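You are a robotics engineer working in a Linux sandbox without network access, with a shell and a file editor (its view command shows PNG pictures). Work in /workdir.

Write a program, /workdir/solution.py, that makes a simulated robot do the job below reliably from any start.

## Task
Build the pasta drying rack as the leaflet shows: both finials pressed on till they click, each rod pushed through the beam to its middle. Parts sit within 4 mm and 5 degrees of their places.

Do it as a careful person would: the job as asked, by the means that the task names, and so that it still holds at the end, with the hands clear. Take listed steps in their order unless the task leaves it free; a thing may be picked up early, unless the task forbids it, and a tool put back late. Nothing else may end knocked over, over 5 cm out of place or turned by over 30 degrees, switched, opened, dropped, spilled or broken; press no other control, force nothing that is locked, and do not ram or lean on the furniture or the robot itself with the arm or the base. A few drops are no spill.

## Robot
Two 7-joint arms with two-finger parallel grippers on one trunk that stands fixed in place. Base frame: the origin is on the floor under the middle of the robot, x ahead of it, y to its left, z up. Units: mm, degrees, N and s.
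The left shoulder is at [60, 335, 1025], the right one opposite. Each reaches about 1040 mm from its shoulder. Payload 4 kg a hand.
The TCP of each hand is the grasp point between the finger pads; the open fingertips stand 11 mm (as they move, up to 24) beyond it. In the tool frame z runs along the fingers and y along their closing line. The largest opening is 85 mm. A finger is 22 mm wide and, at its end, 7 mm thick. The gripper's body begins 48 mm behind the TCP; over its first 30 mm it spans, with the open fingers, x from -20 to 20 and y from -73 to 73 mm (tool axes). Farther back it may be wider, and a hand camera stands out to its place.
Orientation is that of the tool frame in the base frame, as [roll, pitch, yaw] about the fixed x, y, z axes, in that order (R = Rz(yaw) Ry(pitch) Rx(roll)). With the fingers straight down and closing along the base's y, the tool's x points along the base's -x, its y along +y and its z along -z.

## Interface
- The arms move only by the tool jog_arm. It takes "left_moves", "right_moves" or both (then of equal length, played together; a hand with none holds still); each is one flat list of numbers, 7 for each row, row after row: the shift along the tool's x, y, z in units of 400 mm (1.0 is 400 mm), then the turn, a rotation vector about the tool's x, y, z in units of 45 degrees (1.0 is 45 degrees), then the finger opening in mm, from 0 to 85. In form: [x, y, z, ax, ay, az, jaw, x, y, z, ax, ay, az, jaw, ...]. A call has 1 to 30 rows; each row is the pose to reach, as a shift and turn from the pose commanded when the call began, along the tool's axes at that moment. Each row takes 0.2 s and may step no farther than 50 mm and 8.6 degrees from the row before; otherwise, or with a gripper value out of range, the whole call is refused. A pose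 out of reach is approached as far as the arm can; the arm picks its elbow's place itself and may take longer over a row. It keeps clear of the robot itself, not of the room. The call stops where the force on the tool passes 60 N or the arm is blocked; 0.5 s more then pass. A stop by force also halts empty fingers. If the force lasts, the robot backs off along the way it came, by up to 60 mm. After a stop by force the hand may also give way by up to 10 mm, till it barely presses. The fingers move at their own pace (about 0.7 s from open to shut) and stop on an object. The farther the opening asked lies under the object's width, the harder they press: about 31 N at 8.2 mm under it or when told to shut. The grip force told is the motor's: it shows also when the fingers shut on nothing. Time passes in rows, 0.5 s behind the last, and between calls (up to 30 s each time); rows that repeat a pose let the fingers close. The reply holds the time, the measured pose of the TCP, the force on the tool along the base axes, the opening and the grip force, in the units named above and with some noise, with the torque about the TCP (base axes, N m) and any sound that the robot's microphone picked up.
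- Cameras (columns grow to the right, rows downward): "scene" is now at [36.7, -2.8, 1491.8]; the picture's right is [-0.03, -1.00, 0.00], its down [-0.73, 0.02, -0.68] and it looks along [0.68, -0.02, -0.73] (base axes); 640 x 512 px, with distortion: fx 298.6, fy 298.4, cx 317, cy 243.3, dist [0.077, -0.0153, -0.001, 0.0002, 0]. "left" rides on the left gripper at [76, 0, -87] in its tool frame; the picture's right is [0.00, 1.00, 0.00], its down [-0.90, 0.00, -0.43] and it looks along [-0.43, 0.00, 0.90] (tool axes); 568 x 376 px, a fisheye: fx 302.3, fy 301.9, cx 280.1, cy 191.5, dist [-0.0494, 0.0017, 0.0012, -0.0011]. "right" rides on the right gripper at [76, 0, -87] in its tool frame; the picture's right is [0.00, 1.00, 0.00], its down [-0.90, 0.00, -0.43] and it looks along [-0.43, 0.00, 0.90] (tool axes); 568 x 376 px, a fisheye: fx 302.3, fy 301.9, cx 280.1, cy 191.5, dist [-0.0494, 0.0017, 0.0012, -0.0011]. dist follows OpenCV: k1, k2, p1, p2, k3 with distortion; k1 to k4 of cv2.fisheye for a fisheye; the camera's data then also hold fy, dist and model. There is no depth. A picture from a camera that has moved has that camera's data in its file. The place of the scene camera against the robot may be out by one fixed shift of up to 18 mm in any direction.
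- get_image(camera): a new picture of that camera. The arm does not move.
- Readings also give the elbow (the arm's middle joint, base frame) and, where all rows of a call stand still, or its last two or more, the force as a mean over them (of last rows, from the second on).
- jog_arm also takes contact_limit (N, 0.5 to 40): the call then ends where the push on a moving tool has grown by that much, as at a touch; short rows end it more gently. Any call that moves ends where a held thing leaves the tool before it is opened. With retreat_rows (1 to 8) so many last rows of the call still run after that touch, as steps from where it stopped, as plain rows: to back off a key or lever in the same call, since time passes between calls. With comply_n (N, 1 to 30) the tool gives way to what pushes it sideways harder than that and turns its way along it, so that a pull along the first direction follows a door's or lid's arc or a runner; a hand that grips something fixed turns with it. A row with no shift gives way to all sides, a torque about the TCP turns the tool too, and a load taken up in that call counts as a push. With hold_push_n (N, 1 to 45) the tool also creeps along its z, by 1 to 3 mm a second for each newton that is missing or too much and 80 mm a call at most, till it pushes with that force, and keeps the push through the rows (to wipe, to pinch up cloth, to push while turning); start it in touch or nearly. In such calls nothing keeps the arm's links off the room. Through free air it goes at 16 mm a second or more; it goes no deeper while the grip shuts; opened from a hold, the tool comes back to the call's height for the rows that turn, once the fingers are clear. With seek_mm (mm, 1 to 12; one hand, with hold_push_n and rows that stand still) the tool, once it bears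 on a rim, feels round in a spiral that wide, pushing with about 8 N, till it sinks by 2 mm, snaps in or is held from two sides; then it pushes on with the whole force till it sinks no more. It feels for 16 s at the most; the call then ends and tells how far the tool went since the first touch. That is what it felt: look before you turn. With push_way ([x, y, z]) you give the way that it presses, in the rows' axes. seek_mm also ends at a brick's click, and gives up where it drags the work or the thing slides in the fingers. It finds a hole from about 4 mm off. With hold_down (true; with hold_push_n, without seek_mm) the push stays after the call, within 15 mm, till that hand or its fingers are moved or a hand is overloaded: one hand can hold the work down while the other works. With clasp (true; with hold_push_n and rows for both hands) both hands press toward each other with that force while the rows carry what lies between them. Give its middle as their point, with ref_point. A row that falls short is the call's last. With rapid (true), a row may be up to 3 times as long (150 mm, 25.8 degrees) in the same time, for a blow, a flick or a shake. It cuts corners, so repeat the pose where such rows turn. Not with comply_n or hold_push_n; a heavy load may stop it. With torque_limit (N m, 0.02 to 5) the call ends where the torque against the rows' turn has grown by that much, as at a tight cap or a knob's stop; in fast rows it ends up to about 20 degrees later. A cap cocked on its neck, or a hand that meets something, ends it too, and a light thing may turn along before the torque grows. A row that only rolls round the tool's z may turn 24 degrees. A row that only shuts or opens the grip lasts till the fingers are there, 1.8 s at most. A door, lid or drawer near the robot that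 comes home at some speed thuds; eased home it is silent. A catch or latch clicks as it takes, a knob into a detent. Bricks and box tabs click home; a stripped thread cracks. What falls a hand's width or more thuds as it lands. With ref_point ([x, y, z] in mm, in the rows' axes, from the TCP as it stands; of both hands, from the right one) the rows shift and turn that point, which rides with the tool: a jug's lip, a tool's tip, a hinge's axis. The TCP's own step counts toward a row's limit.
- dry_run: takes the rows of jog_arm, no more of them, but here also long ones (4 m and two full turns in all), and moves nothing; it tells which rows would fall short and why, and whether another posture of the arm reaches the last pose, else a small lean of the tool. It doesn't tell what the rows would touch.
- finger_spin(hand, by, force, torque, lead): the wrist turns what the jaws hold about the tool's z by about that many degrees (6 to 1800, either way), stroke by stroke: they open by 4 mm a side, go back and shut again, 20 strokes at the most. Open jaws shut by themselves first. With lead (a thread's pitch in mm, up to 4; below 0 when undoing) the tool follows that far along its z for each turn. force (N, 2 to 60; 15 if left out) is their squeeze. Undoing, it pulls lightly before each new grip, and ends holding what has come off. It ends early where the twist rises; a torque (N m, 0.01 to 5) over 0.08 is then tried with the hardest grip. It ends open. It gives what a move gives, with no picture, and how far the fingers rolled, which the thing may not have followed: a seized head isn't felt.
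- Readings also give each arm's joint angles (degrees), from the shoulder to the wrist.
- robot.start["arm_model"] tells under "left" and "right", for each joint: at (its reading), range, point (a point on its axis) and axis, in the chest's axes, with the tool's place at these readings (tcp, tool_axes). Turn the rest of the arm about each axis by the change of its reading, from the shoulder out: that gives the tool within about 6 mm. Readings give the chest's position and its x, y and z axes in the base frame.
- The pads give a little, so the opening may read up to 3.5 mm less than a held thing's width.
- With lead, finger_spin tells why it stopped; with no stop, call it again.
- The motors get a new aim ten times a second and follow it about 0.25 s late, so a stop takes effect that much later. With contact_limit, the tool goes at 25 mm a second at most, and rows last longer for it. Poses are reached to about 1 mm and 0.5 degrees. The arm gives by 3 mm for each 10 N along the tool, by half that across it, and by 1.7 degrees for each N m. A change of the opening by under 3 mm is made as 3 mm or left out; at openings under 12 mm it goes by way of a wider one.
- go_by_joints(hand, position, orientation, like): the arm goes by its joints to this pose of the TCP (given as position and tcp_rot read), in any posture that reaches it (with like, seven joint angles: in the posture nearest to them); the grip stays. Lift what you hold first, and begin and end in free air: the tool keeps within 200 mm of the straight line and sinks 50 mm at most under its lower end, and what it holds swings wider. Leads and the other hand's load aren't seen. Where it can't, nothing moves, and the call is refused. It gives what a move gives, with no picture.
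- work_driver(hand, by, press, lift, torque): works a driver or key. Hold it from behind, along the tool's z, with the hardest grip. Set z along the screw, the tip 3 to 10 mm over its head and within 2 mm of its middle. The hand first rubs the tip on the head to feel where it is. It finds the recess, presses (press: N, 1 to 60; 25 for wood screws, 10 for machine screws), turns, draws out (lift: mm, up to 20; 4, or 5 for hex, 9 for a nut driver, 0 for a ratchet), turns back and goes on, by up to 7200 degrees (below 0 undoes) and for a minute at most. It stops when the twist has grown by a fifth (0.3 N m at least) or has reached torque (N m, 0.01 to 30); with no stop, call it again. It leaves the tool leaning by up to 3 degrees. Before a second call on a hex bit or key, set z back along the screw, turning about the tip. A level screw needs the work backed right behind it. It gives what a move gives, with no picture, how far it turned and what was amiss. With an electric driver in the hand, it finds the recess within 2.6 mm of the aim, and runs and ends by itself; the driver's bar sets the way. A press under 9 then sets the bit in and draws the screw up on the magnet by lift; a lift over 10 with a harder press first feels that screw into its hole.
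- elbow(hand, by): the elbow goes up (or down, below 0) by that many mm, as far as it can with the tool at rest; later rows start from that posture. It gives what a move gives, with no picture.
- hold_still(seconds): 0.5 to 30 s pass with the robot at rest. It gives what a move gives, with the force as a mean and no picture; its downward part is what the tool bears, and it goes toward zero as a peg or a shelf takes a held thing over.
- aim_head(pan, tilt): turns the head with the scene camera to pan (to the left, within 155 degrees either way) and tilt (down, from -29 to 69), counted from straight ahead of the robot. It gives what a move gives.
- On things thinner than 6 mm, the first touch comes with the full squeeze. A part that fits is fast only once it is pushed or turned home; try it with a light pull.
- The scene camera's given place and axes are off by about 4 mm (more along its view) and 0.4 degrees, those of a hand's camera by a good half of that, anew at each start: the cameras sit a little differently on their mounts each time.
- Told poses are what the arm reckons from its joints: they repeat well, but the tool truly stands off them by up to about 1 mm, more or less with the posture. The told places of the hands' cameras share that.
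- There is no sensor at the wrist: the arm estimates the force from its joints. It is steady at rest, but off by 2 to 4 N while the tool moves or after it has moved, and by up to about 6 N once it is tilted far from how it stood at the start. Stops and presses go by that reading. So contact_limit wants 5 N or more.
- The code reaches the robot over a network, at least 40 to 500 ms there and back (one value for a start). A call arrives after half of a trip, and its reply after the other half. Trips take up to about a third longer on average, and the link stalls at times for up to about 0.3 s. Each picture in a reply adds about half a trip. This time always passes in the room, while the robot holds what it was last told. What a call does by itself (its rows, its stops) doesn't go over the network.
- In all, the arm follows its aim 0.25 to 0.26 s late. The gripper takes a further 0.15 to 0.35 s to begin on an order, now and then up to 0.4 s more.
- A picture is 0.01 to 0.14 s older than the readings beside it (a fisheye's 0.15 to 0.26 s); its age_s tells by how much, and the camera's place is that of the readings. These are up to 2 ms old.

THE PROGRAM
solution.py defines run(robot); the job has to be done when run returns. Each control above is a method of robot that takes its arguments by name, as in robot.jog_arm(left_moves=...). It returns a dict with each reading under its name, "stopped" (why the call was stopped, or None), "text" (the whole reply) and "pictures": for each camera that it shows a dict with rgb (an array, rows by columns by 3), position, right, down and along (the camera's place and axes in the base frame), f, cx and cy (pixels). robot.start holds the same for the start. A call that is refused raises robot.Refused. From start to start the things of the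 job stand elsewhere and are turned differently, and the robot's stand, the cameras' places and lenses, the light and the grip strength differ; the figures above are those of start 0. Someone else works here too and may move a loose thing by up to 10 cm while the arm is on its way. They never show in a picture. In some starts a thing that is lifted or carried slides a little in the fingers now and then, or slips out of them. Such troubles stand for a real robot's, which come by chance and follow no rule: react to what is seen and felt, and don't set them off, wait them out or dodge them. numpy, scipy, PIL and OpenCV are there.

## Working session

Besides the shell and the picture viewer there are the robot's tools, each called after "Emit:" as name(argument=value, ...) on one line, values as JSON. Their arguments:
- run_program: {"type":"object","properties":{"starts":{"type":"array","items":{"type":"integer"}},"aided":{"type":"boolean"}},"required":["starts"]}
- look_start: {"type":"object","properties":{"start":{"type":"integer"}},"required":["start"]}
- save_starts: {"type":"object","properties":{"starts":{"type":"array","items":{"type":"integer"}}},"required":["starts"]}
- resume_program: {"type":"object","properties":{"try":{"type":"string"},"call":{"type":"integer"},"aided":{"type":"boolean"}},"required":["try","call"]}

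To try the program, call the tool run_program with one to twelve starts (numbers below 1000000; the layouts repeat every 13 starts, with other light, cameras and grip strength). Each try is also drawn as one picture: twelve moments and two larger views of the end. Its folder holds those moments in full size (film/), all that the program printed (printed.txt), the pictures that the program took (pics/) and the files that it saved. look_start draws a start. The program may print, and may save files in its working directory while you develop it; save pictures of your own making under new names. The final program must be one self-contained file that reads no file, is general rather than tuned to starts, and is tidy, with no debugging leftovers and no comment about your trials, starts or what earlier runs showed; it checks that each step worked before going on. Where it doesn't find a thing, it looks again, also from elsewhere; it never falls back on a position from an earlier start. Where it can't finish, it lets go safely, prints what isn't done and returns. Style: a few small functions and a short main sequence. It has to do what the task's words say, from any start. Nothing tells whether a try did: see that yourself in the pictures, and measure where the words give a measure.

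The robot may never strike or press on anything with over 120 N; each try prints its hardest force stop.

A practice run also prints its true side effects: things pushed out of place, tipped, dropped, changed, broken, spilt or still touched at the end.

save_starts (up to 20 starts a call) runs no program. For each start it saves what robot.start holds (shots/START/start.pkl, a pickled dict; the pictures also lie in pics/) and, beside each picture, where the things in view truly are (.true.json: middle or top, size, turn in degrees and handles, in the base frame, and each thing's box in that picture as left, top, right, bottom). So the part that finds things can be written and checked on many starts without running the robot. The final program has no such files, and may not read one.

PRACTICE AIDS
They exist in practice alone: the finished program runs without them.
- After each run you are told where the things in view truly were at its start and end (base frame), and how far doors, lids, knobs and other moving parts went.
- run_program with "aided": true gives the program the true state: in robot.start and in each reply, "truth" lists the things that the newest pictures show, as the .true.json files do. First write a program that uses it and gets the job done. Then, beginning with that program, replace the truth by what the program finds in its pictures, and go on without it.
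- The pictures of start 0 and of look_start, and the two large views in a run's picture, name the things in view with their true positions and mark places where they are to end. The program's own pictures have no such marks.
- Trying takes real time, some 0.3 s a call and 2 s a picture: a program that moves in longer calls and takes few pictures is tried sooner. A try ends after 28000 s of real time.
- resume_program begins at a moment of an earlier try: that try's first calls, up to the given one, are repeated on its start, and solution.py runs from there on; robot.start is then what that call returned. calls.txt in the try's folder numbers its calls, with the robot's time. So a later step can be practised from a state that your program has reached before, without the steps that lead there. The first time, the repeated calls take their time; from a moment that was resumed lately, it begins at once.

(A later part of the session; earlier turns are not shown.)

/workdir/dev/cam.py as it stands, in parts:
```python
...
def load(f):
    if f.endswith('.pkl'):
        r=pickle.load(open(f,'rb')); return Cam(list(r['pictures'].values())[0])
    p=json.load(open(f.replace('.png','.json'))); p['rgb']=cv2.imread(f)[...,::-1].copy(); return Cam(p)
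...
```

```bash
cd /workdir; D=$(ls -d runs/* | tail -1); cat $D/printed.txt | cut -c1-230; tail -1 $D/calls.txt
```

```text
     2.5 r move [500.2, -299.7, 999.4] e[0.2, 0.3, -0.6] 0.2 F[1.3, -1.3, 1.1] w85.3/0.1 q[21, 21, 24, 91, -9, 70, -175]   
     5.7 l gbj [586.2, 122.9, 856.5] e[0.4, 0.0, -1.0] 0.2 F[0.9, 1.8, 0.6] w85.3/0.1 q[-9, 52, -14, 83, -40, 59, 122] [ -8.  51. -12.  83. -42.  61. 123.]  
     7.2 l move [585.9, 122.3, 797.6] e[0.1, -0.6, 0.1] 0.1 F[1.7, 1.5, 0.2] w44.5/0.1 q[-10, 58, -15, 83, -40, 54, 126]   
     8.3 l move [586.2, 122.5, 767.4] e[0.4, -0.4, -0.1] 0.1 F[1.2, 2.4, 0.5] w44.5/0.1 q[-9, 61, -15, 83, -41, 52, 129]   
     9.5 l move [586.1, 122.6, 767.3] e[0.3, -0.3, -0.2] 0.1 F[1.6, 2.6, 0.1] w28.1/31.2 q[-9, 61, -15, 83, -41, 52, 129]   
    10.7 l move [585.0, 123.1, 867.5] e[-0.8, 0.2, 0.0] 0.2 F[0.7, 2.3, -2.4] w28.1/30.6 q[-9, 51, -15, 83, -39, 60, 120]   
    13.3 l gbj [644.7, 116.5, 997.1] e[-0.0, -0.0, -0.6] 0.2 F[-1.8, 1.2, -1.3] w28.1/31.0 q[9, 33, -11, 75, -4, 54, 102] [  9.  33. -12.  75.  -3.  54. 101.]  
    17.3 l gbj [772.6, 66.8, 939.5] e[-0.3, -0.3, 0.3] 0.1 F[-1.1, -0.1, 0.1] w28.1/30.4 q[24, 45, -9, 76, 61, 32, 102] [ 24.  45.  -9.  76.  61.  32. 102.]  
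    18.4 l move [772.8, 67.3, 895.3] e[-0.1, 0.2, 0.1] 0.1 F[-1.5, -1.0, 0.2] w28.1/31.1 q[27, 49, -4, 79, 66, 27, 95]   
    21.1 l move [773.3, 67.0, 868.9] e[0.4, -0.1, -0.0] 0.2 F[-0.7, -1.3, 2.1] w28.1/31.1 q[29, 51, -1, 80, 69, 24, 89] {'contact_limit': 10} stopped in row 10 (left hand): the force on the tool changed by as muc 
    22.2 l move [772.9, 67.0, 869.7] e[0.0, -0.1, -0.2] 0.2 F[-1.2, -1.7, 1.8] w60.1/0.1 q[29, 51, -1, 80, 69, 24, 89]   
    23.4 l move [672.7, 62.3, 899.4] e[-0.3, 0.5, 0.2] 0.2 F[0.2, -1.8, 0.7] w60.1/0.0 q[39, 40, 6, 98, 78, 23, 72]   
    TRUE pasta rack base [794.0, -82.0, 753.0] -87.0 0 [740.0, 767.0]
    TRUE rack upright [786.0, 68.0, 853.0] -177.0 0 [746.0, 961.0]
    TRUE rack upright [584.0, -137.0, 754.0] -92.0 90 [740.0, 768.0]
    28.3 l gbj [600.5, 329.7, 1000.5] e[0.5, -0.3, 0.5] 0.5 F[-0.7, 0.9, -0.8] w60.1/0.0 q[4, 33, 7, 69, -4, 78, 93] [ 4. 34.  8. 69. -4. 78. 93.]  
    37.0 r gbj [518.2, -202.3, 916.0] e[0.1, 0.4, 0.1] 0.3 F[0.4, 0.1, 1.1] w85.3/0.1 q[15, 35, 24, 91, -38, 71, -20] [ 16.  35.  25.  91. -39.  72. -19.]  
    45.5 r gbj [583.1, -152.2, 857.4] e[-0.4, -0.2, -0.1] 0.4 F[0.4, -0.3, 1.2] w85.3/0.0 q[8, 48, 21, 92, -67, 71, 136] [ 11.  49.  25.  92. -69.  73. 137.]  
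    47.0 r move [582.9, -152.1, 797.4] e[-0.6, -0.1, -0.1] 0.4 F[0.5, -1.0, 1.5] w44.5/0.0 q[7, 55, 20, 92, -71, 68, 143]   
    48.1 r move [583.5, -151.6, 767.7] e[0.0, 0.4, 0.2] 0.4 F[0.2, -0.5, 2.3] w43.9/0.1 q[6, 58, 18, 92, -72, 66, 145]   
    49.5 r move [583.5, -152.1, 767.3] e[0.0, -0.1, -0.2] 0.1 F[-0.1, -0.4, 1.6] w28.1/30.9 q[7, 58, 19, 92, -73, 66, 146]   
    50.6 r move [583.2, -151.6, 867.8] e[-0.3, 0.4, 0.3] 0.2 F[0.4, -1.5, -0.6] w28.1/31.1 q[9, 47, 22, 92, -67, 72, 135]   
    58.0 r gbj [734.5, -103.1, 936.4] e[0.3, -0.2, -0.3] 0.4 F[1.2, -0.8, -0.5] w28.1/30.7 q[30, 44, 38, 88, -85, 47, 6] [ 30.  44.  37.  88. -85.  46.   6.]  
    65.2 r gbj [788.6, -232.0, 940.1] e[0.0, 0.5, 0.5] 0.3 F[0.9, 0.4, 0.1] w28.1/30.9 q[36, 46, 46, 89, -78, 24, -124] [  36.   46.   47.   89.  -79.   24. -124.]  
    66.3 r move [788.4, -232.5, 895.9] e[-0.2, 0.0, 0.3] 0.4 F[1.7, -1.0, -1.5] w28.1/31.6 q[32, 48, 39, 91, -90, 18, -111]   
    68.9 r move [788.4, -232.7, 869.4] e[-0.2, -0.2, -0.0] 0.2 F[2.0, 0.7, 1.3] w28.1/31.0 q[31, 50, 37, 92, -102, 18, -100] {'contact_limit': 10} stopped in row 10 (right hand): the force on the tool changed by as mu 
    70.1 r move [788.3, -232.8, 870.2] e[-0.3, -0.3, -0.2] 0.2 F[2.3, 1.1, 0.1] w60.1/0.1 q[31, 50, 37, 92, -101, 18, -100]   
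    71.2 r move [688.6, -237.7, 899.1] e[-0.1, 0.1, -0.5] 0.3 F[1.9, -0.6, 0.9] w60.1/0.0 q[42, 41, 46, 112, -119, 22, -80]   
    TRUE pasta rack base [794.0, -82.0, 753.0] -87.0 0 [740.0, 767.0]
    TRUE rack upright [786.0, 68.0, 853.0] -177.0 0 [746.0, 961.0]
    TRUE rack upright [801.0, -232.0, 853.0] 3.0 0 [746.0, 961.0]
    77.3 r gbj [655.6, -185.0, 939.7] e[-0.2, -0.4, 0.2] 0.3 F[2.5, -0.8, 0.8] w60.1/0.0 q[31, 40, 51, 98, -82, 63, 22] [ 31.  40.  51.  98. -82.  63.  23.]  
    82.7 r gbj [600.0, -380.0, 1000.0] e[0.0, 0.0, 0.0] 0.2 F[-1.0, -0.2, 0.8] w60.1/0.1 q[18, 38, 46, 69, -27, 83, 115] [ 19.  39.  48.  69. -28.  83. 115.]  
    86.1 l gbj [523.6, -4.2, 857.6] e[0.6, 0.8, 0.1] 0.3 F[0.7, 3.2, 0.6] w60.1/0.1 q[4, 45, -16, 99, -56, 39, 122] [  4.  45. -15. 100. -58.  40. 123.]  
    87.1 l move [523.0, -4.5, 797.5] e[0.0, 0.5, 0.0] 0.1 F[0.9, 1.6, 0.1] w43.9/0.0 q[1, 53, -20, 100, -60, 33, 130]   
    88.2 l move [523.3, -5.1, 767.7] e[0.3, -0.1, 0.2] 0.2 F[1.1, 1.6, 1.3] w43.9/0.0 q[0, 57, -21, 100, -61, 30, 134]   
    89.6 l move [523.6, -4.9, 767.6] e[0.6, 0.1, 0.1] 0.2 F[1.1, 2.0, 0.6] w28.1/30.5 q[0, 57, -21, 100, -61, 30, 134]   
    91.2 l move [522.9, -5.1, 938.1] e[-0.1, -0.1, 0.6] 0.3 F[0.4, 2.2, -3.2] w28.1/30.8 q[5, 36, -14, 96, -51, 47, 110]   
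    92.4 l move [603.5, -4.8, 937.1] e[0.5, 0.2, -0.4] 0.2 F[-1.0, 2.0, -3.2] w28.1/31.0 q[7, 45, -10, 79, -46, 56, 104]   
    TRUE rack beam [604.0, -15.0, 924.0] 90.0 0 [909.0, 940.0]
    93.2 r move [600.0, -380.0, 999.7] e[0.0, 0.0, -0.3] 0.1 F[-0.7, -0.5, 1.4] w60.1/0.1 q[18, 38, 46, 69, -27, 83, 114]   
inf None
Traceback (most recent call last):
  File "solution.py", line 266, in run
    R.travel([G2@pose((0,0,-130))],world(2)); snap(R,'hpre',names=['beam'])
    ~~~~~~~~^^^^^^^^^^^^^^^^^^^^^^^^^^^^^^^^
  File "solution.py", line 170, in travel
    raise Trouble(f"the {self.side} arm does not reach")
<run_path>.Trouble: the right arm does not reach
38 93.2 s jog_arm
```

```bash
cd /workdir && ls -la . dev runs && cat dev/core.py
```

```text
.:
total 44
drwxr-xr-x  7 agent agent  4096 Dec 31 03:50 .
drwxr-xr-x 22 root  root   4096 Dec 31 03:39 ..
drwxr-xr-x  2 agent agent  4096 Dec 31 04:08 dev
drwxr-xr-x  2 agent agent  4096 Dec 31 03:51 pics
drwxr-xr-x 12 agent agent  4096 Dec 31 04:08 runs
drwxr-xr-x 15 agent agent  4096 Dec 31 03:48 shots
-rw-r--r--  1 agent agent 14214 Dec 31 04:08 solution.py
drwxr-xr-x  3 agent agent  4096 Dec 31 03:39 start0

dev:
total 68
drwxr-xr-x 2 agent agent  4096 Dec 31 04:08 .
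drwxr-xr-x 7 agent agent  4096 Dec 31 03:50 ..
-rw-r--r-- 1 agent agent  2414 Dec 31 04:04 cam.py
-rw-r--r-- 1 agent agent 10105 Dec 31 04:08 core.py
-rw-r--r-- 1 agent agent  1020 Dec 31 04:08 dbg.py
-rw-r--r-- 1 agent agent  1234 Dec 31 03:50 e1.py
-rw-r--r-- 1 agent agent  1092 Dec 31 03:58 e2.py
-rw-r--r-- 1 agent agent  1116 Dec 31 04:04 e3.py
-rw-r--r-- 1 agent agent  3089 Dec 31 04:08 e4.py
-rw-r--r-- 1 agent agent  2767 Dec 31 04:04 kin.py
-rw-r--r-- 1 agent agent  2852 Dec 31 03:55 lib0.py
-rw-r--r-- 1 agent agent   563 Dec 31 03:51 mont.py
-rw-r--r-- 1 agent agent   747 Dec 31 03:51 t1.py
-rw-r--r-- 1 agent agent  1019 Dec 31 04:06 t2.py
-rw-r--r-- 1 agent agent   625 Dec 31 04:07 t3.py

runs:
total 48
drwxr-xr-x 12 agent agent 4096 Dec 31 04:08 .
drwxr-xr-x  7 agent agent 4096 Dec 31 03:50 ..
drwxr-xr-x  3 agent agent 4096 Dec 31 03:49 002_start12
drwxr-xr-x  4 agent agent 4096 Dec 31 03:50 003_start0
drwxr-xr-x  4 agent agent 4096 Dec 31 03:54 004_start0
drwxr-xr-x  4 agent agent 4096 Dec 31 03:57 005_start0
drwxr-xr-x  4 agent agent 4096 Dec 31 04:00 006_start0
drwxr-xr-x  4 agent agent 4096 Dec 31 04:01 007_start0
drwxr-xr-x  4 agent agent 4096 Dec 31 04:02 008_start0
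drwxr-xr-x  4 agent agent 4096 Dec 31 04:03 009_start0
drwxr-xr-x  4 agent agent 4096 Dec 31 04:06 010_start0
drwxr-xr-x  4 agent agent 4096 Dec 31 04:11 011_start0
import cv2
import numpy as np
from scipy import ndimage
from scipy.sparse.csgraph import dijkstra
from scipy.spatial.transform import Rotation

X, Y, Z = np.eye(3)
RNG = np.random.default_rng(0)
TABLE_Z = 740.0


class Trouble(Exception):
    """A step did not come off."""


# ---------------------------------------------------------------- poses (4 x 4 matrices, mm and degrees)

def unit(v):
    return np.asarray(v, float) / np.linalg.norm(v, axis=-1, keepdims=True)


def pose(at=(0, 0, 0), turn=(0, 0, 0)):
    T = np.eye(4)
    T[:3, :3], T[:3, 3] = Rotation.from_rotvec(turn, degrees=True).as_matrix(), at
    return T


def frame(at, z, x):
    T, y = pose(at), unit(np.cross(z, x))
    T[:3, :3] = np.column_stack([np.cross(y, unit(z)), y, unit(z)])
    return T


def inv(T):
    return np.linalg.inv(T)


def apply(T, points):
    return np.asarray(points, float) @ T[:3, :3].T + T[:3, 3]


def turn_of(T):
    return Rotation.from_matrix(T[:3, :3]).as_rotvec(degrees=True)


def box(T, size):
    return inv(T), np.asarray(size, float) / 2


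def stick(a, b, width):
    a, b = np.asarray(a, float), np.asarray(b, float)
    return box(frame((a + b) / 2, b - a, (1, 2, 3)), (width, width, np.linalg.norm(b - a)))


def distance(points, boxes):
    """Distance of each point from the nearest box."""
    T, half = map(np.array, zip(*boxes))
    local = (points @ T[:, :3, :3].reshape(-1, 3).T).reshape(*points.shape[:-1], -1, 3) + T[:, :3, 3]
    out = np.abs(local) - half
    return (np.linalg.norm(np.maximum(out, 0), axis=-1) + np.minimum(out.max(-1), 0)).min(-1)


# ---------------------------------------------------------------- an arm: its model, planning and moves

LINK_STEPS = np.linspace(0, 1, 7)[1:]
WRIST_BALLS = np.array([(0, 0, -255, 52), (0, 0, -205, 48), (0, 0, -160, 46), (0, 0, -118, 46), (70, 24, -152, 28),
                        (70, -24, -152, 28), (-45, 0, -100, 24), (81, 0, -98, 23)], float)
FINGER_BALLS = np.array([(0, s * y, z, r) for s in (1, -1) for y, z, r in ((42, -65, 36), (48, -28, 30), (25, 5, 30))])


class Arm:
    def __init__(self, robot, side):
        self.robot, self.side, self.other, self.load = robot, side, None, np.zeros((0, 4))
        model, chest = robot.start["arm_model"][side], np.array(robot.start["chest position"])
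        self.zero, self.range = np.array(model["at"]), np.array(model["range"])
        self.points, self.axes = chest + model["point"], unit(model["axis"])
        self.tool = frame(chest + model["tcp"], model["tool_axes"][2], model["tool_axes"][0])
        self.read(robot.start)
        self.aim, self.jaw = self.pose, 85.0

    def read(self, reply):
        at, rot, self.force, self.width, self.q = (
            np.array(reply[f"{self.side}_{key}"], float) for key in ("position", "tcp_rot", "force", "width", "joint angles"))
        self.pose = pose(at, Rotation.from_euler("xyz", rot, degrees=True).as_rotvec(degrees=True))
        self.reply = reply

    def forward(self, q):
        """Tool place and axes, and the joints' places and axes, for rows of joint angles."""
        R, shift, points, axes = np.tile(np.eye(3), (len(q), 1, 1)), np.zeros((len(q), 3)), [], []
        for point, axis, angle in zip(self.points, self.axes, np.radians(q - self.zero).T):
            points.append(R @ point + shift)
            axes.append(R @ axis)
            R = R @ Rotation.from_rotvec(np.outer(angle, axis)).as_matrix()
            shift = points[-1] - R @ point
        return R @ self.tool[:3, 3] + shift, R @ self.tool[:3, :3], np.stack(points, 1), np.stack(axes, 1)

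    def solve(self, T, q, steps):
        """Damped least squares from each row of q toward the tool pose T; gives the angles and what is left."""
        for _ in range(steps):
            at, R, points, axes = self.forward(q)
            miss = np.hstack([T[:3, 3] - at, 300 * Rotation.from_matrix(T[:3, :3] @ R.transpose(0, 2, 1)).as_rotvec()])
            J = np.concatenate([np.cross(axes, at[:, None] - points), 300 * axes], 2)
            step = np.degrees(J @ np.linalg.solve(J.transpose(0, 2, 1) @ J + 300 * np.eye(6), miss[..., None]))[..., 0]
            q = np.clip(q + step / np.maximum(1, np.abs(step).max(1, keepdims=True) / 30), *self.range.T)
        return q, np.linalg.norm(miss, axis=1)

    def balls(self, q, hand=True):
        at, R, points, _ = self.forward(q)
        local = np.vstack([WRIST_BALLS, FINGER_BALLS, self.load]) if hand else WRIST_BALLS
        links = [points[:, a, None] + LINK_STEPS[:, None] * (points[:, b] - points[:, a])[:, None] for a, b in ((1, 3), (3, 5))]
        centres = np.concatenate(links + [at[:, None] + local[:, :3] @ R.transpose(0, 2, 1)], 1)
        return centres, np.concatenate([np.full(6, 65), np.full(6, 58), local[:, 3]])

    def room(self, q, boxes, hand=True):
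        """Free room round the arm in mm, for rows of joint angles."""
        centres, radii = self.balls(q, hand)
        (others,), other_radii = self.other.balls(self.other.q[None])
        apart = (np.linalg.norm(centres[:, :, None] - others, axis=-1) - other_radii).min(-1) - 10
        return (np.minimum(distance(centres, boxes), apart) - radii).min(1)

    def posture(self, poses, boxes):
        """Cost and joint angles of the best posture at poses[0] from which straight moves reach the other poses."""
        seeds = RNG.uniform(*np.transpose([(-90, 90), (0, 80), (-110, 110), (30, 130), (-170, 170), (-100, 100), (-170, 170)]), (70, 7))
        if np.linalg.norm(apply(poses[0], (0, 0, -310)) - self.points[1]) > 740:
            return np.inf, None
        first, miss = self.solve(poses[0], np.vstack([self.q, seeds]), 22)
        first = q = first[miss < 1]
        if not len(q):
            return np.inf, None
        room, slack = self.room(q, boxes), np.full(len(q), 30.0)
        for T in poses:
            q, miss = self.solve(T, q, 6)
            room = np.minimum(room, self.room(q, boxes, hand=False) + 5)
            slack = np.minimum(slack, np.minimum(q - self.range[:, 0], self.range[:, 1] - q).min(1) - 99 * (miss > 1))
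        cost = 0.06 * np.abs(first - self.q).sum(1) + 0.1 * (30 - slack) ** 2 + 0.02 * np.maximum(45 - room, 0) ** 2
        cost += 0.03 * np.maximum(1250 - self.forward(q)[2][:, 3, 2], 0)
        cost[(slack < 10) | (room < 12)] = np.inf
        return cost.min(), first[cost.argmin()]

    def route(self, goal, boxes):
        """Postures from here to goal, joined by free straight ways in joint space (a lazy road map)."""
        need = min(20, self.room(np.array([self.q, goal]), boxes).min() - 2)
        for spread in (15, 30, 50):
            nodes = self.q + RNG.uniform(0, 1, (250, 1)) * (goal - self.q) + RNG.normal(0, spread, (250, 7))
            nodes = np.clip(nodes, self.range[:, 0] + 8, self.range[:, 1] - 8)
            nodes = np.vstack([self.q, goal, nodes[self.room(nodes, boxes) > 35][:80]])
            length = np.linalg.norm((nodes[:, None] - nodes) * (3, 3, 2, 2, 1, 1, 0.5), axis=-1) + 20
            free = set()
            for _ in range(600):
                cost, before = dijkstra(length, indices=1, return_predecessors=True)
                if np.isinf(cost[0]):
                    break
                way = [0]
                while way[-1] != 1:
                    way.append(before[way[-1]])
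                for a, b in set(zip(way, way[1:])) - free:
                    if self.room(np.linspace(nodes[a], nodes[b], int(length[a, b] / 5) + 2), boxes).min() < need:
                        length[a, b] = length[b, a] = np.inf
                        break
                    free.add((a, b))
                else:
                    return nodes[way]
        raise Trouble(f"the {self.side} arm finds no free way")

    def travel(self, poses, boxes, goal=None):
        """Go through free air to poses[0], in a posture that suits the poses after it."""
        if goal is None:
            cost, goal = self.posture(poses, boxes)
            if np.isinf(cost):
                raise Trouble(f"the {self.side} arm does not reach")
        way = self.route(goal, boxes)
        for a, b in zip(way, way[1:]):
            pieces = int(np.abs((b - a) / (50, 50, 60, 60, 90, 70, 180)).max()) + 1
            for q in np.linspace(a, b, pieces + 1)[1:]:
                (at,), (R,), _, _ = self.forward(q[None])
                self.aim = poses[0] if np.allclose(q, goal) else frame(at, R[:, 2], R[:, 0])
                rot = Rotation.from_matrix(self.aim[:3, :3]).as_euler("xyz", degrees=True)
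                self.read(self.robot.go_by_joints(hand=self.side, position=self.aim[:3, 3].tolist(),
                                                  orientation=rot.tolist(), like=q.tolist()))
                LOG(self, 'gbj', np.round(q))
                if self.reply["stopped"]:
                    self.aim = self.pose
                    raise Trouble(self.reply["stopped"])

    def move(self, T=None, jaw=None, step=40.0, rest=0, **options):
        """Straight move to T; true if it was not stopped."""
        way = inv(self.aim) @ (self.aim if T is None else T)
        row = np.concatenate([way[:3, 3] / 400, turn_of(way) / 45])
        count = int(max(np.linalg.norm(row[:3]) * 400 / step, np.linalg.norm(row[3:]) * 45 / 7)) + 1
        self.jaw = self.jaw if jaw is None else float(jaw)
        shares = np.concatenate([np.linspace(0, 1, min(count, 30 - rest) + 1)[1:], np.ones(rest)])
        rows = [float(v) for share in shares for v in (*row * share, self.jaw)]
        self.read(self.robot.jog_arm(**{self.side + "_moves": rows}, **options))
        done = not self.reply["stopped"]
        if done:
            self.aim = self.aim @ way
        else:
            share = np.clip(unit(way[:3, 3] + 1e-9) @ (inv(self.aim) @ self.pose)[:3, 3] / (np.linalg.norm(way[:3, 3]) + 1e-9), 0, 1)
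            self.aim = self.aim @ pose(way[:3, 3] * share, turn_of(way) * share)
        LOG(self, 'move', options or '')
        if "now the measured" in self.reply["text"] or "hold_push_n" in options or np.linalg.norm((self.aim - self.pose)[:3, 3]) > 10:
            self.aim = self.pose
        return done
```

```bash
cd /workdir && cat dev/dbg.py dev/e4.py dev/cam.py dev/mont.py && cat runs/011_start0/printed.txt | tail -50 && cat runs/011_start0/calls.txt | cut -c1-200
```

```text
import pickle
def LOG(a, tag, extra=''):
    r = a.reply; h = a.side
    e = (a.pose - a.aim)[:3, 3]; w = turn_of(a.pose @ inv(a.aim))
    more = {k: v for k, v in r.items() if k not in ('stopped', 'text', 't', 'truth', 'pictures') and not k.startswith(('left_', 'right_', 'chest', 'head', 'left joints', 'right joints', 'stopped'))}
    print(f"  {r['t']:6.1f} {h[0]} {tag} {r[h+'_position']} e{np.round(e,1).tolist()} {np.round(np.linalg.norm(w),1)} F{r[h+'_force']} w{r[h+'_width']}/{r[h+'_finger_force']} q{np.round(a.q).astype(int).tolist()} {extra} {(r['stopped'] or '')[:70]} {more or ''}")
def truth(r, names=None):
    for t in r.get('truth', []):
        if names is None or any(n in t['name'] for n in names): print('    TRUE', t['name'], t['centre'], t['yaw'], t['tilt'], t['foot_top_z'])
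def snap(a, tag, cam=None, names=None):
    r = a.robot.get_image(camera=cam or a.side); r['last'] = a.reply; r['pose'] = a.pose
    pickle.dump(r, open(tag + '.pkl', 'wb'))
    if names: truth(r, names)
    return r
def dirv(a): return np.array([np.cos(np.radians(a)),np.sin(np.radians(a)),0])
def up(T,d): return pose(np.asarray(d,float)*(Z if np.isscalar(d) else 1))@T
s=np.sqrt(.5)
TW=[((70,-555,1355),(250,-408,1267)),((124,-571,1422),(335,-455,1455)),((124,-571,1422),(260,-504,1626)),((165,-605,968),(337,-487,935)),((165,-605,968),(387,-592,1030)),((124,-571,1422),(-50,-650,1100))]
ROOM=[box(pose((800,400,640)),(640,2000,200)),box(pose((997,79,873)),(193,420,265)),box(pose((-30,0,1200)),(140,140,900)),box(pose((0,0,1530)),(260,260,200))]+[stick(a,b,50) for a,b in TW]
BASE=pose((794,-82,767),(0,0,3))
def world(n):
    b=list(ROOM)+[box(pose((680,0,755)),(400,1000,30))]
    if n>=1: b.append(box(BASE@pose((0,150,100)),(28,28,200)))
    if n>=2: b.append(box(BASE@pose((0,-150,100)),(28,28,200)))
    if n>=3: b.append(box(BASE@pose((0,0,165)),(28,350,30)))
    return b
def upright(a,c,u,hole,f,n):
    G=frame(c+u*15+Z*13.5,-s*u-s*Z,-s*u+s*Z)
    a.travel([up(G,90),G],world(n))
    a.move(up(G,30),jaw=44); a.move(G,step=15); a.move(jaw=0)
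    held=inv(a.pose)@frame(c-u*107.5,u,Z); held[1,3]=0
    a.load=np.array([(*apply(held,(0,0,z)),22) for z in range(10,215,30)])
    a.move(up(G,100))
    P=frame(hole,Z,-f)@inv(held)
    a.travel([up(P,50),up(P,-20),up(P,-90*f)],world(n))
    a.move(up(P,6)); a.move(up(P,-32),step=4,contact_limit=10)
    a.move(up(a.aim,1),jaw=60); a.load=np.zeros((0,4))
    a.move(up(P,-100*f+10*Z)); snap(a,a.side+'up',names=['upright','base'])
def arms(robot):
    L,R=Arm(robot,'left'),Arm(robot,'right'); L.other,R.other=R,L
    return L,R
def run(robot):
    L,R=arms(robot); f=dirv(3)
    R.move(frame((500,-300,1000),-Z,-X))
    upright(L,np.array([584,108,754.]),dirv(83),apply(BASE,(0,150,0)),f,0)
    L.travel([frame((600,330,1000),-Z,-Y)],world(1))
    upright(R,np.array([584,-137,754.]),dirv(-92),apply(BASE,(0,-150,0)),f,1)
    R.travel([frame((600,-380,1000),-Z,Y)],world(2))
    # beam
    B=frame((523,-15,755),Z,X)
    G=B@frame((0,10,12.5),(0,-1,-1),(0,-1,1))
    L.travel([up(G,90),G],world(2)); L.move(up(G,30),jaw=44); L.move(G,step=15); L.move(jaw=0); snap(L,'bgrip')
    held=inv(L.pose)@B
    L.move(up(G,170)); L.move(up(L.aim,X*80)); snap(L,'blift',names=['beam'])
    B=L.pose@held
    G2=B@frame((-8,-45,0),(1,0.6,0),(-0.6,1,0))
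    back=G2@pose((0,0,-90))
    R.move(jaw=60)
    L.load=np.zeros((0,4))
    c,q=R.posture([G2@pose((0,0,-130))],world(2)); print(c,q)
    R.travel([G2@pose((0,0,-130))],world(2)); snap(R,'hpre',names=['beam'])
    R.move(G2,step=20); snap(R,'hat'); R.move(jaw=0); snap(R,'hgrip',names=['beam'])
    held=inv(R.pose)@B
    L.move(jaw=50); L.move(L.aim@pose((0,0,-90))); snap(R,'hdone',names=['beam'])
    R.move(up(R.aim,80))
    L.travel([frame((600,330,1100),-Z,-Y)],world(2))
    P=BASE@pose((0,0,165))@inv(held)
    R.move(up(P,80)); R.move(up(P,48)); snap(R,'bover',names=['beam','upright'])
    R.move(up(P,-6),step=4,contact_limit=10); snap(R,'bdown',names=['beam','upright'])
    R.move(jaw=60); R.move(R.aim@pose((0,0,-100))); snap(R,'bdone',names=['beam','upright'])
    snap(R,'sc','scene')
import numpy as np, cv2, pickle, json
class Cam:
    def __init__(s,p):
        s.rgb=p['rgb']; s.o=np.array(p['position'],float)
        A=np.array([p['right'],p['down'],p['along']],float); u,_,v=np.linalg.svd(A); s.A=u@v
        s.f=np.array([p['f'],p.get('fy',p['f'])]); s.c=np.array([p['cx'],p['cy']]); s.k=np.array(p['dist'],float); s.fish=p['model']=='fisheye'
    def px(s,P):
        q=(np.asarray(P,float)-s.o)@s.A.T; k=s.k
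        if s.fish:
            r=np.hypot(q[...,0],q[...,1])+1e-9; t=np.arctan2(r,q[...,2]); t2=t*t
            d=t*(1+t2*(k[0]+t2*(k[1]+t2*(k[2]+t2*k[3])))); d=np.where(t<1.35,d,9)
            xy=q[...,:2]*(d/r)[...,None]
        else:
            z=np.maximum(q[...,2],1e-3); x=q[...,0]/z; y=q[...,1]/z; r2=x*x+y*y
            g=np.where(r2<2.6,1+r2*(k[0]+r2*(k[1]+r2*k[4])),9)
            xy=np.stack([x*g+2*k[2]*x*y+k[3]*(r2+2*x*x),y*g+k[2]*(r2+2*y*y)+2*k[3]*x*y],-1)
        return xy*s.f+s.c
    def plane(s,o,u,v,nu,nv,res):
        a=(np.arange(nu)-(nu-1)/2)*res; b=(np.arange(nv)-(nv-1)/2)*res
        P=np.asarray(o,float)+a[None,:,None]*np.asarray(u)+b[:,None,None]*np.asarray(v)
        m=s.px(P).astype(np.float32)
        return cv2.remap(s.rgb,m[...,0],m[...,1],cv2.INTER_CUBIC)
def load(f):
    if f.endswith('.pkl'):
        r=pickle.load(open(f,'rb')); return Cam(list(r['pictures'].values())[0])
    p=json.load(open(f.replace('.png','.json'))); p['rgb']=cv2.imread(f)[...,::-1].copy(); return Cam(p)
def grid(im,res,step=10):
    im=np.ascontiguousarray(im[...,::-1]); h,w=im.shape[:2]
    for k in range(-100,101):
        x=int(round((w-1)/2+k*step/res)); y=int(round((h-1)/2+k*step/res))
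        if 0<=x<w:
            im[::6,x]=(255,0,0); 
            if k%2==0: cv2.putText(im,str(k*step),(x-10,12),0,0.4,(255,255,255),1)
        if 0<=y<h:
            im[y,::6]=(255,0,0); cv2.putText(im,str(k*step),(0,y),0,0.4,(255,255,255),1)
    return im
def ray(c,uv):
    uv=np.asarray(uv,float).reshape(-1,1,2); K=np.array([[c.f[0],0,c.c[0]],[0,c.f[1],c.c[1]],[0,0,1]])
    xy=(cv2.fisheye.undistortPoints(uv,K,c.k) if c.fish else cv2.undistortPoints(uv,K,c.k))[:,0]
    d=np.column_stack([xy,np.ones(len(xy))])@c.A
    return d/np.linalg.norm(d,axis=1)[:,None]
def tri(obs):
    A=0;b=0
    for c,uv in obs:
        d=ray(c,uv)[0]; M=np.eye(3)-np.outer(d,d); A=A+M; b=b+M@c.o
    p=np.linalg.solve(A,b); return p,[np.round(c.px(p)-uv,1).tolist() for c,uv in obs]
import sys,cv2,numpy as np
out=sys.argv[1]; cols=int(sys.argv[2]); sc=float(sys.argv[3]); fs=sys.argv[4:]
ims=[]
for f in fs:
    im=cv2.imread(f); im=cv2.resize(im,None,fx=sc,fy=sc,interpolation=cv2.INTER_CUBIC if sc>1 else cv2.INTER_AREA)
    cv2.putText(im,f.split('/')[-1],(5,15),0,0.5,(0,255,255),1); ims.append(im)
h=max(i.shape[0] for i in ims); w=max(i.shape[1] for i in ims)
rows=(len(ims)+cols-1)//cols
M=np.zeros((rows*h,cols*w,3),np.uint8)
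for k,i in enumerate(ims): M[k//cols*h:k//cols*h+i.shape[0],k%cols*w:k%cols*w+i.shape[1]]=i
cv2.imwrite(out,M)
     8.3 l move [586.2, 122.5, 767.4] e[0.4, -0.4, -0.1] 0.1 F[1.2, 2.4, 0.5] w44.5/0.1 q[-9, 61, -15, 83, -41, 52, 129]   
     9.5 l move [586.1, 122.6, 767.3] e[0.3, -0.3, -0.2] 0.1 F[1.6, 2.6, 0.1] w28.1/31.2 q[-9, 61, -15, 83, -41, 52, 129]   
    10.7 l move [585.0, 123.1, 867.5] e[-0.8, 0.2, 0.0] 0.2 F[0.7, 2.3, -2.4] w28.1/30.6 q[-9, 51, -15, 83, -39, 60, 120]   
    13.3 l gbj [644.7, 116.5, 997.1] e[-0.0, -0.0, -0.6] 0.2 F[-1.8, 1.2, -1.3] w28.1/31.0 q[9, 33, -11, 75, -4, 54, 102] [  9.  33. -12.  75.  -3.  54. 101.]  
    17.3 l gbj [772.6, 66.8, 939.5] e[-0.3, -0.3, 0.3] 0.1 F[-1.1, -0.1, 0.1] w28.1/30.4 q[24, 45, -9, 76, 61, 32, 102] [ 24.  45.  -9.  76.  61.  32. 102.]  
    18.4 l move [772.8, 67.3, 895.3] e[-0.1, 0.2, 0.1] 0.1 F[-1.5, -1.0, 0.2] w28.1/31.1 q[27, 49, -4, 79, 66, 27, 95]   
    21.1 l move [773.3, 67.0, 868.9] e[0.4, -0.1, -0.0] 0.2 F[-0.7, -1.3, 2.1] w28.1/31.1 q[29, 51, -1, 80, 69, 24, 89] {'contact_limit': 10} stopped in row 10 (left hand): the force on the tool changed by as muc 
    22.2 l move [772.9, 67.0, 869.7] e[0.0, -0.1, -0.2] 0.2 F[-1.2, -1.7, 1.8] w60.1/0.1 q[29, 51, -1, 80, 69, 24, 89]   
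    23.4 l move [672.7, 62.3, 899.4] e[-0.3, 0.5, 0.2] 0.2 F[0.2, -1.8, 0.7] w60.1/0.0 q[39, 40, 6, 98, 78, 23, 72]   
    TRUE pasta rack base [794.0, -82.0, 753.0] -87.0 0 [740.0, 767.0]
    TRUE rack upright [786.0, 68.0, 853.0] -177.0 0 [746.0, 961.0]
    TRUE rack upright [584.0, -137.0, 754.0] -92.0 90 [740.0, 768.0]
    28.3 l gbj [600.5, 329.7, 1000.5] e[0.5, -0.3, 0.5] 0.5 F[-0.7, 0.9, -0.8] w60.1/0.0 q[4, 33, 7, 69, -4, 78, 93] [ 4. 34.  8. 69. -4. 78. 93.]  
    37.0 r gbj [518.2, -202.3, 916.0] e[0.1, 0.4, 0.1] 0.3 F[0.4, 0.1, 1.1] w85.3/0.1 q[15, 35, 24, 91, -38, 71, -20] [ 16.  35.  25.  91. -39.  72. -19.]  
    45.5 r gbj [583.1, -152.2, 857.4] e[-0.4, -0.2, -0.1] 0.4 F[0.4, -0.3, 1.2] w85.3/0.0 q[8, 48, 21, 92, -67, 71, 136] [ 11.  49.  25.  92. -69.  73. 137.]  
    47.0 r move [582.9, -152.1, 797.4] e[-0.6, -0.1, -0.1] 0.4 F[0.5, -1.0, 1.5] w44.5/0.0 q[7, 55, 20, 92, -71, 68, 143]   
    48.1 r move [583.5, -151.6, 767.7] e[0.0, 0.4, 0.2] 0.4 F[0.2, -0.5, 2.3] w43.9/0.1 q[6, 58, 18, 92, -72, 66, 145]   
    49.5 r move [583.5, -152.1, 767.3] e[0.0, -0.1, -0.2] 0.1 F[-0.1, -0.4, 1.6] w28.1/30.9 q[7, 58, 19, 92, -73, 66, 146]   
    50.6 r move [583.2, -151.6, 867.8] e[-0.3, 0.4, 0.3] 0.2 F[0.4, -1.5, -0.6] w28.1/31.1 q[9, 47, 22, 92, -67, 72, 135]   
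    58.0 r gbj [734.5, -103.1, 936.4] e[0.3, -0.2, -0.3] 0.4 F[1.2, -0.8, -0.5] w28.1/30.7 q[30, 44, 38, 88, -85, 47, 6] [ 30.  44.  37.  88. -85.  46.   6.]  
    65.2 r gbj [788.6, -232.0, 940.1] e[0.0, 0.5, 0.5] 0.3 F[0.9, 0.4, 0.1] w28.1/30.9 q[36, 46, 46, 89, -78, 24, -124] [  36.   46.   47.   89.  -79.   24. -124.]  
    66.3 r move [788.4, -232.5, 895.9] e[-0.2, 0.0, 0.3] 0.4 F[1.7, -1.0, -1.5] w28.1/31.6 q[32, 48, 39, 91, -90, 18, -111]   
    68.9 r move [788.4, -232.7, 869.4] e[-0.2, -0.2, -0.0] 0.2 F[2.0, 0.7, 1.3] w28.1/31.0 q[31, 50, 37, 92, -102, 18, -100] {'contact_limit': 10} stopped in row 10 (right hand): the force on the tool changed by as mu 
    70.1 r move [788.3, -232.8, 870.2] e[-0.3, -0.3, -0.2] 0.2 F[2.3, 1.1, 0.1] w60.1/0.1 q[31, 50, 37, 92, -101, 18, -100]   
    71.2 r move [688.6, -237.7, 899.1] e[-0.1, 0.1, -0.5] 0.3 F[1.9, -0.6, 0.9] w60.1/0.0 q[42, 41, 46, 112, -119, 22, -80]   
    TRUE pasta rack base [794.0, -82.0, 753.0] -87.0 0 [740.0, 767.0]
    TRUE rack upright [786.0, 68.0, 853.0] -177.0 0 [746.0, 961.0]
    TRUE rack upright [801.0, -232.0, 853.0] 3.0 0 [746.0, 961.0]
    77.3 r gbj [655.6, -185.0, 939.7] e[-0.2, -0.4, 0.2] 0.3 F[2.5, -0.8, 0.8] w60.1/0.0 q[31, 40, 51, 98, -82, 63, 22] [ 31.  40.  51.  98. -82.  63.  23.]  
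    82.7 r gbj [600.0, -380.0, 1000.0] e[0.0, 0.0, 0.0] 0.2 F[-1.0, -0.2, 0.8] w60.1/0.1 q[18, 38, 46, 69, -27, 83, 115] [ 19.  39.  48.  69. -28.  83. 115.]  
    86.1 l gbj [523.6, -4.2, 857.6] e[0.6, 0.8, 0.1] 0.3 F[0.7, 3.2, 0.6] w60.1/0.1 q[4, 45, -16, 99, -56, 39, 122] [  4.  45. -15. 100. -58.  40. 123.]  
    87.1 l move [523.0, -4.5, 797.5] e[0.0, 0.5, 0.0] 0.1 F[0.9, 1.6, 0.1] w43.9/0.0 q[1, 53, -20, 100, -60, 33, 130]   
    88.2 l move [523.3, -5.1, 767.7] e[0.3, -0.1, 0.2] 0.2 F[1.1, 1.6, 1.3] w43.9/0.0 q[0, 57, -21, 100, -61, 30, 134]   
    89.6 l move [523.6, -4.9, 767.6] e[0.6, 0.1, 0.1] 0.2 F[1.1, 2.0, 0.6] w28.1/30.5 q[0, 57, -21, 100, -61, 30, 134]   
    91.2 l move [522.9, -5.1, 938.1] e[-0.1, -0.1, 0.6] 0.3 F[0.4, 2.2, -3.2] w28.1/30.8 q[5, 36, -14, 96, -51, 47, 110]   
    92.4 l move [603.5, -4.8, 937.1] e[0.5, 0.2, -0.4] 0.2 F[-1.0, 2.0, -3.2] w28.1/31.0 q[7, 45, -10, 79, -46, 56, 104]   
    TRUE rack beam [604.0, -15.0, 924.0] 90.0 0 [909.0, 940.0]
    93.2 r move [600.0, -380.0, 999.7] e[0.0, 0.0, -0.3] 0.1 F[-0.7, -0.5, 1.4] w60.1/0.1 q[18, 38, 46, 69, -27, 83, 114]   
inf None
Traceback (most recent call last):
  File "solution.py", line 266, in run
    R.travel([G2@pose((0,0,-130))],world(2)); snap(R,'hpre',names=['beam'])
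    ~~~~~~~~^^^^^^^^^^^^^^^^^^^^^^^^^^^^^^^^
  File "solution.py", line 170, in travel
    raise Trouble(f"the {self.side} arm does not reach")
<run_path>.Trouble: the right arm does not reach
1 2.5 s jog_arm
2 5.7 s go_by_joints
3 7.2 s jog_arm
4 8.3 s jog_arm
5 9.5 s jog_arm
6 10.7 s jog_arm
7 13.3 s go_by_joints
8 17.3 s go_by_joints
9 18.4 s jog_arm
10 21.1 s jog_arm
11 22.2 s jog_arm
12 23.4 s jog_arm
13 23.5 s get_image
14 28.3 s go_by_joints
15 37.0 s go_by_joints
16 45.5 s go_by_joints
17 47.0 s jog_arm
18 48.1 s jog_arm
19 49.5 s jog_arm
20 50.6 s jog_arm
21 58.0 s go_by_joints
22 65.2 s go_by_joints
23 66.3 s jog_arm
24 68.9 s jog_arm
25 70.1 s jog_arm
26 71.2 s jog_arm
27 71.3 s get_image
28 77.3 s go_by_joints
29 82.7 s go_by_joints
30 86.1 s go_by_joints
31 87.1 s jog_arm
32 88.2 s jog_arm
33 89.6 s jog_arm
34 89.7 s get_image
35 91.2 s jog_arm
36 92.4 s jog_arm
37 92.5 s get_image
38 93.2 s jog_arm
```

View /workdir/start0/pics/000_scene.png

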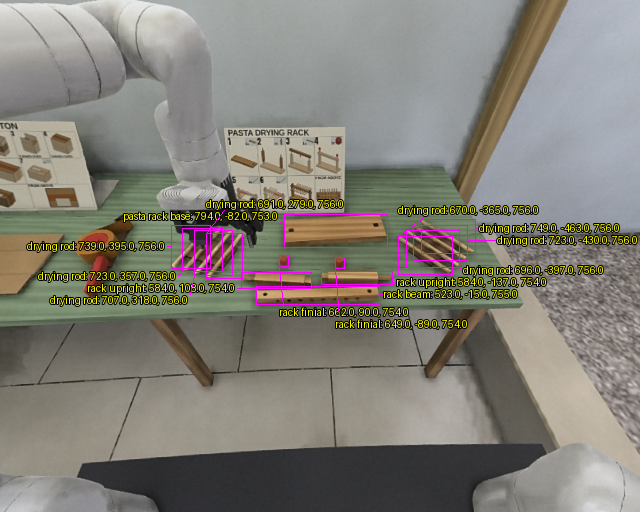

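```bash
cd /workdir && ls shots/0 shots/0/pics start0/pics runs/011_start0 runs/011_start0/pics && python -c "
import json,glob
for s in range(13):
    f=glob.glob(f'shots/{s}/pics/*scene.true.json')[0]
    d=json.load(open(f))
    if s==0: print(json.dumps(d)[:3500])
"
```

```text
runs/011_start0:
bgrip.pkl
blift.pkl
calls.txt
film
film.png
leftup.pkl
pics
printed.txt
rightup.pkl
solution.py

runs/011_start0/pics:
000_left.json
000_left.png
000_right.json
000_right.png
000_scene.json
000_scene.png
016_left.json
016_left.png
037_right.json
037_right.png
047_left.json
047_left.png
050_left.json
050_left.png

shots/0:
pics
start.pkl

shots/0/pics:
000_left.json
000_left.png
000_left.true.json
000_right.json
000_right.png
000_right.true.json
000_scene.json
000_scene.png
000_scene.true.json

start0/pics:
000_left.json
000_left.png
000_right.json
000_right.png
000_scene.json
000_scene.png
{"time_s": 0.0, "things": [{"name": "pasta rack base", "centre": [794.0, -82.0, 753.0], "size": [350.0, 110.0, 27.0], "yaw": -87.0, "tilt": 0, "foot_top_z": [740.0, 767.0], "box": [284, 214, 387, 247]}, {"name": "rack upright", "centre": [584.0, 108.0, 754.0], "size": [28.0, 28.0, 215.0], "yaw": -97.0, "tilt": 90, "foot_top_z": [740.0, 768.0], "box": [241, 272, 311, 288]}, {"name": "rack upright", "centre": [584.0, -137.0, 754.0], "size": [28.0, 28.0, 215.0], "yaw": -92.0, "tilt": 90, "foot_top_z": [740.0, 768.0], "box": [321, 271, 392, 284]}, {"name": "rack beam", "centre": [523.0, -15.0, 755.0], "size": [350.0, 28.0, 30.0], "yaw": 90.0, "tilt": 0, "foot_top_z": [740.0, 770.0], "box": [256, 286, 379, 304]}, {"name": "drying rod", "centre": [739.0, 395.0, 756.0], "size": [12.0, 12.0, 200.0], "yaw": -112.0, "tilt": 90, "foot_top_z": [750.0, 762.0], "box": [171, 225, 210, 268]}, {"name": "drying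 rod", "centre": [723.0, 357.0, 756.0], "size": [12.0, 12.0, 200.0], "yaw": -112.0, "tilt": 90, "foot_top_z": [750.0, 762.0], "box": [182, 228, 222, 271]}, {"name": "drying rod", "centre": [707.0, 318.0, 756.0], "size": [12.0, 12.0, 200.0], "yaw": -112.0, "tilt": 90, "foot_top_z": [750.0, 762.0], "box": [194, 230, 232, 275]}, {"name": "drying rod", "centre": [691.0, 279.0, 756.0], "size": [12.0, 12.0, 200.0], "yaw": -112.0, "tilt": 90, "foot_top_z": [750.0, 762.0], "box": [206, 233, 242, 278]}, {"name": "drying rod", "centre": [670.0, -365.0, 756.0], "size": [12.0, 12.0, 200.0], "yaw": -51.0, "tilt": 90, "foot_top_z": [750.0, 762.0], "box": [398, 236, 452, 274]}, {"name": "drying rod", "centre": [696.0, -397.0, 756.0], "size": [12.0, 12.0, 200.0], "yaw": -51.0, "tilt": 90, "foot_top_z": [750.0, 762.0], "box": [406, 230, 459, 267]}, {"name": "drying rod", "centre": [723.0, -430.0, 756.0], "size": [12.0, 12.0, 200.0], "yaw": -51.0, "tilt": 90, "foot_top_z": [750.0, 762.0], "box": [413, 225, 467, 260]}, {"name": "drying rod", "centre": [749.0, -463.0, 756.0], "size": [12.0, 12.0, 200.0], "yaw": -51.0, "tilt": 90, "foot_top_z": [750.0, 762.0], "box": [421, 219, 475, 253]}, {"name": "rack finial", "centre": [662.0, 90.0, 754.0], "size": [28.0, 28.0, 28.0], "yaw": -144.0, "tilt": 0, "foot_top_z": [740.0, 767.0], "box": [279, 255, 288, 266]}, {"name": "rack finial", "centre": [649.0, -89.0, 754.0], "size": [28.0, 28.0, 28.0], "yaw": -161.0, "tilt": 0, "foot_top_z": [740.0, 767.0], "box": [335, 257, 344, 268]}]}
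```

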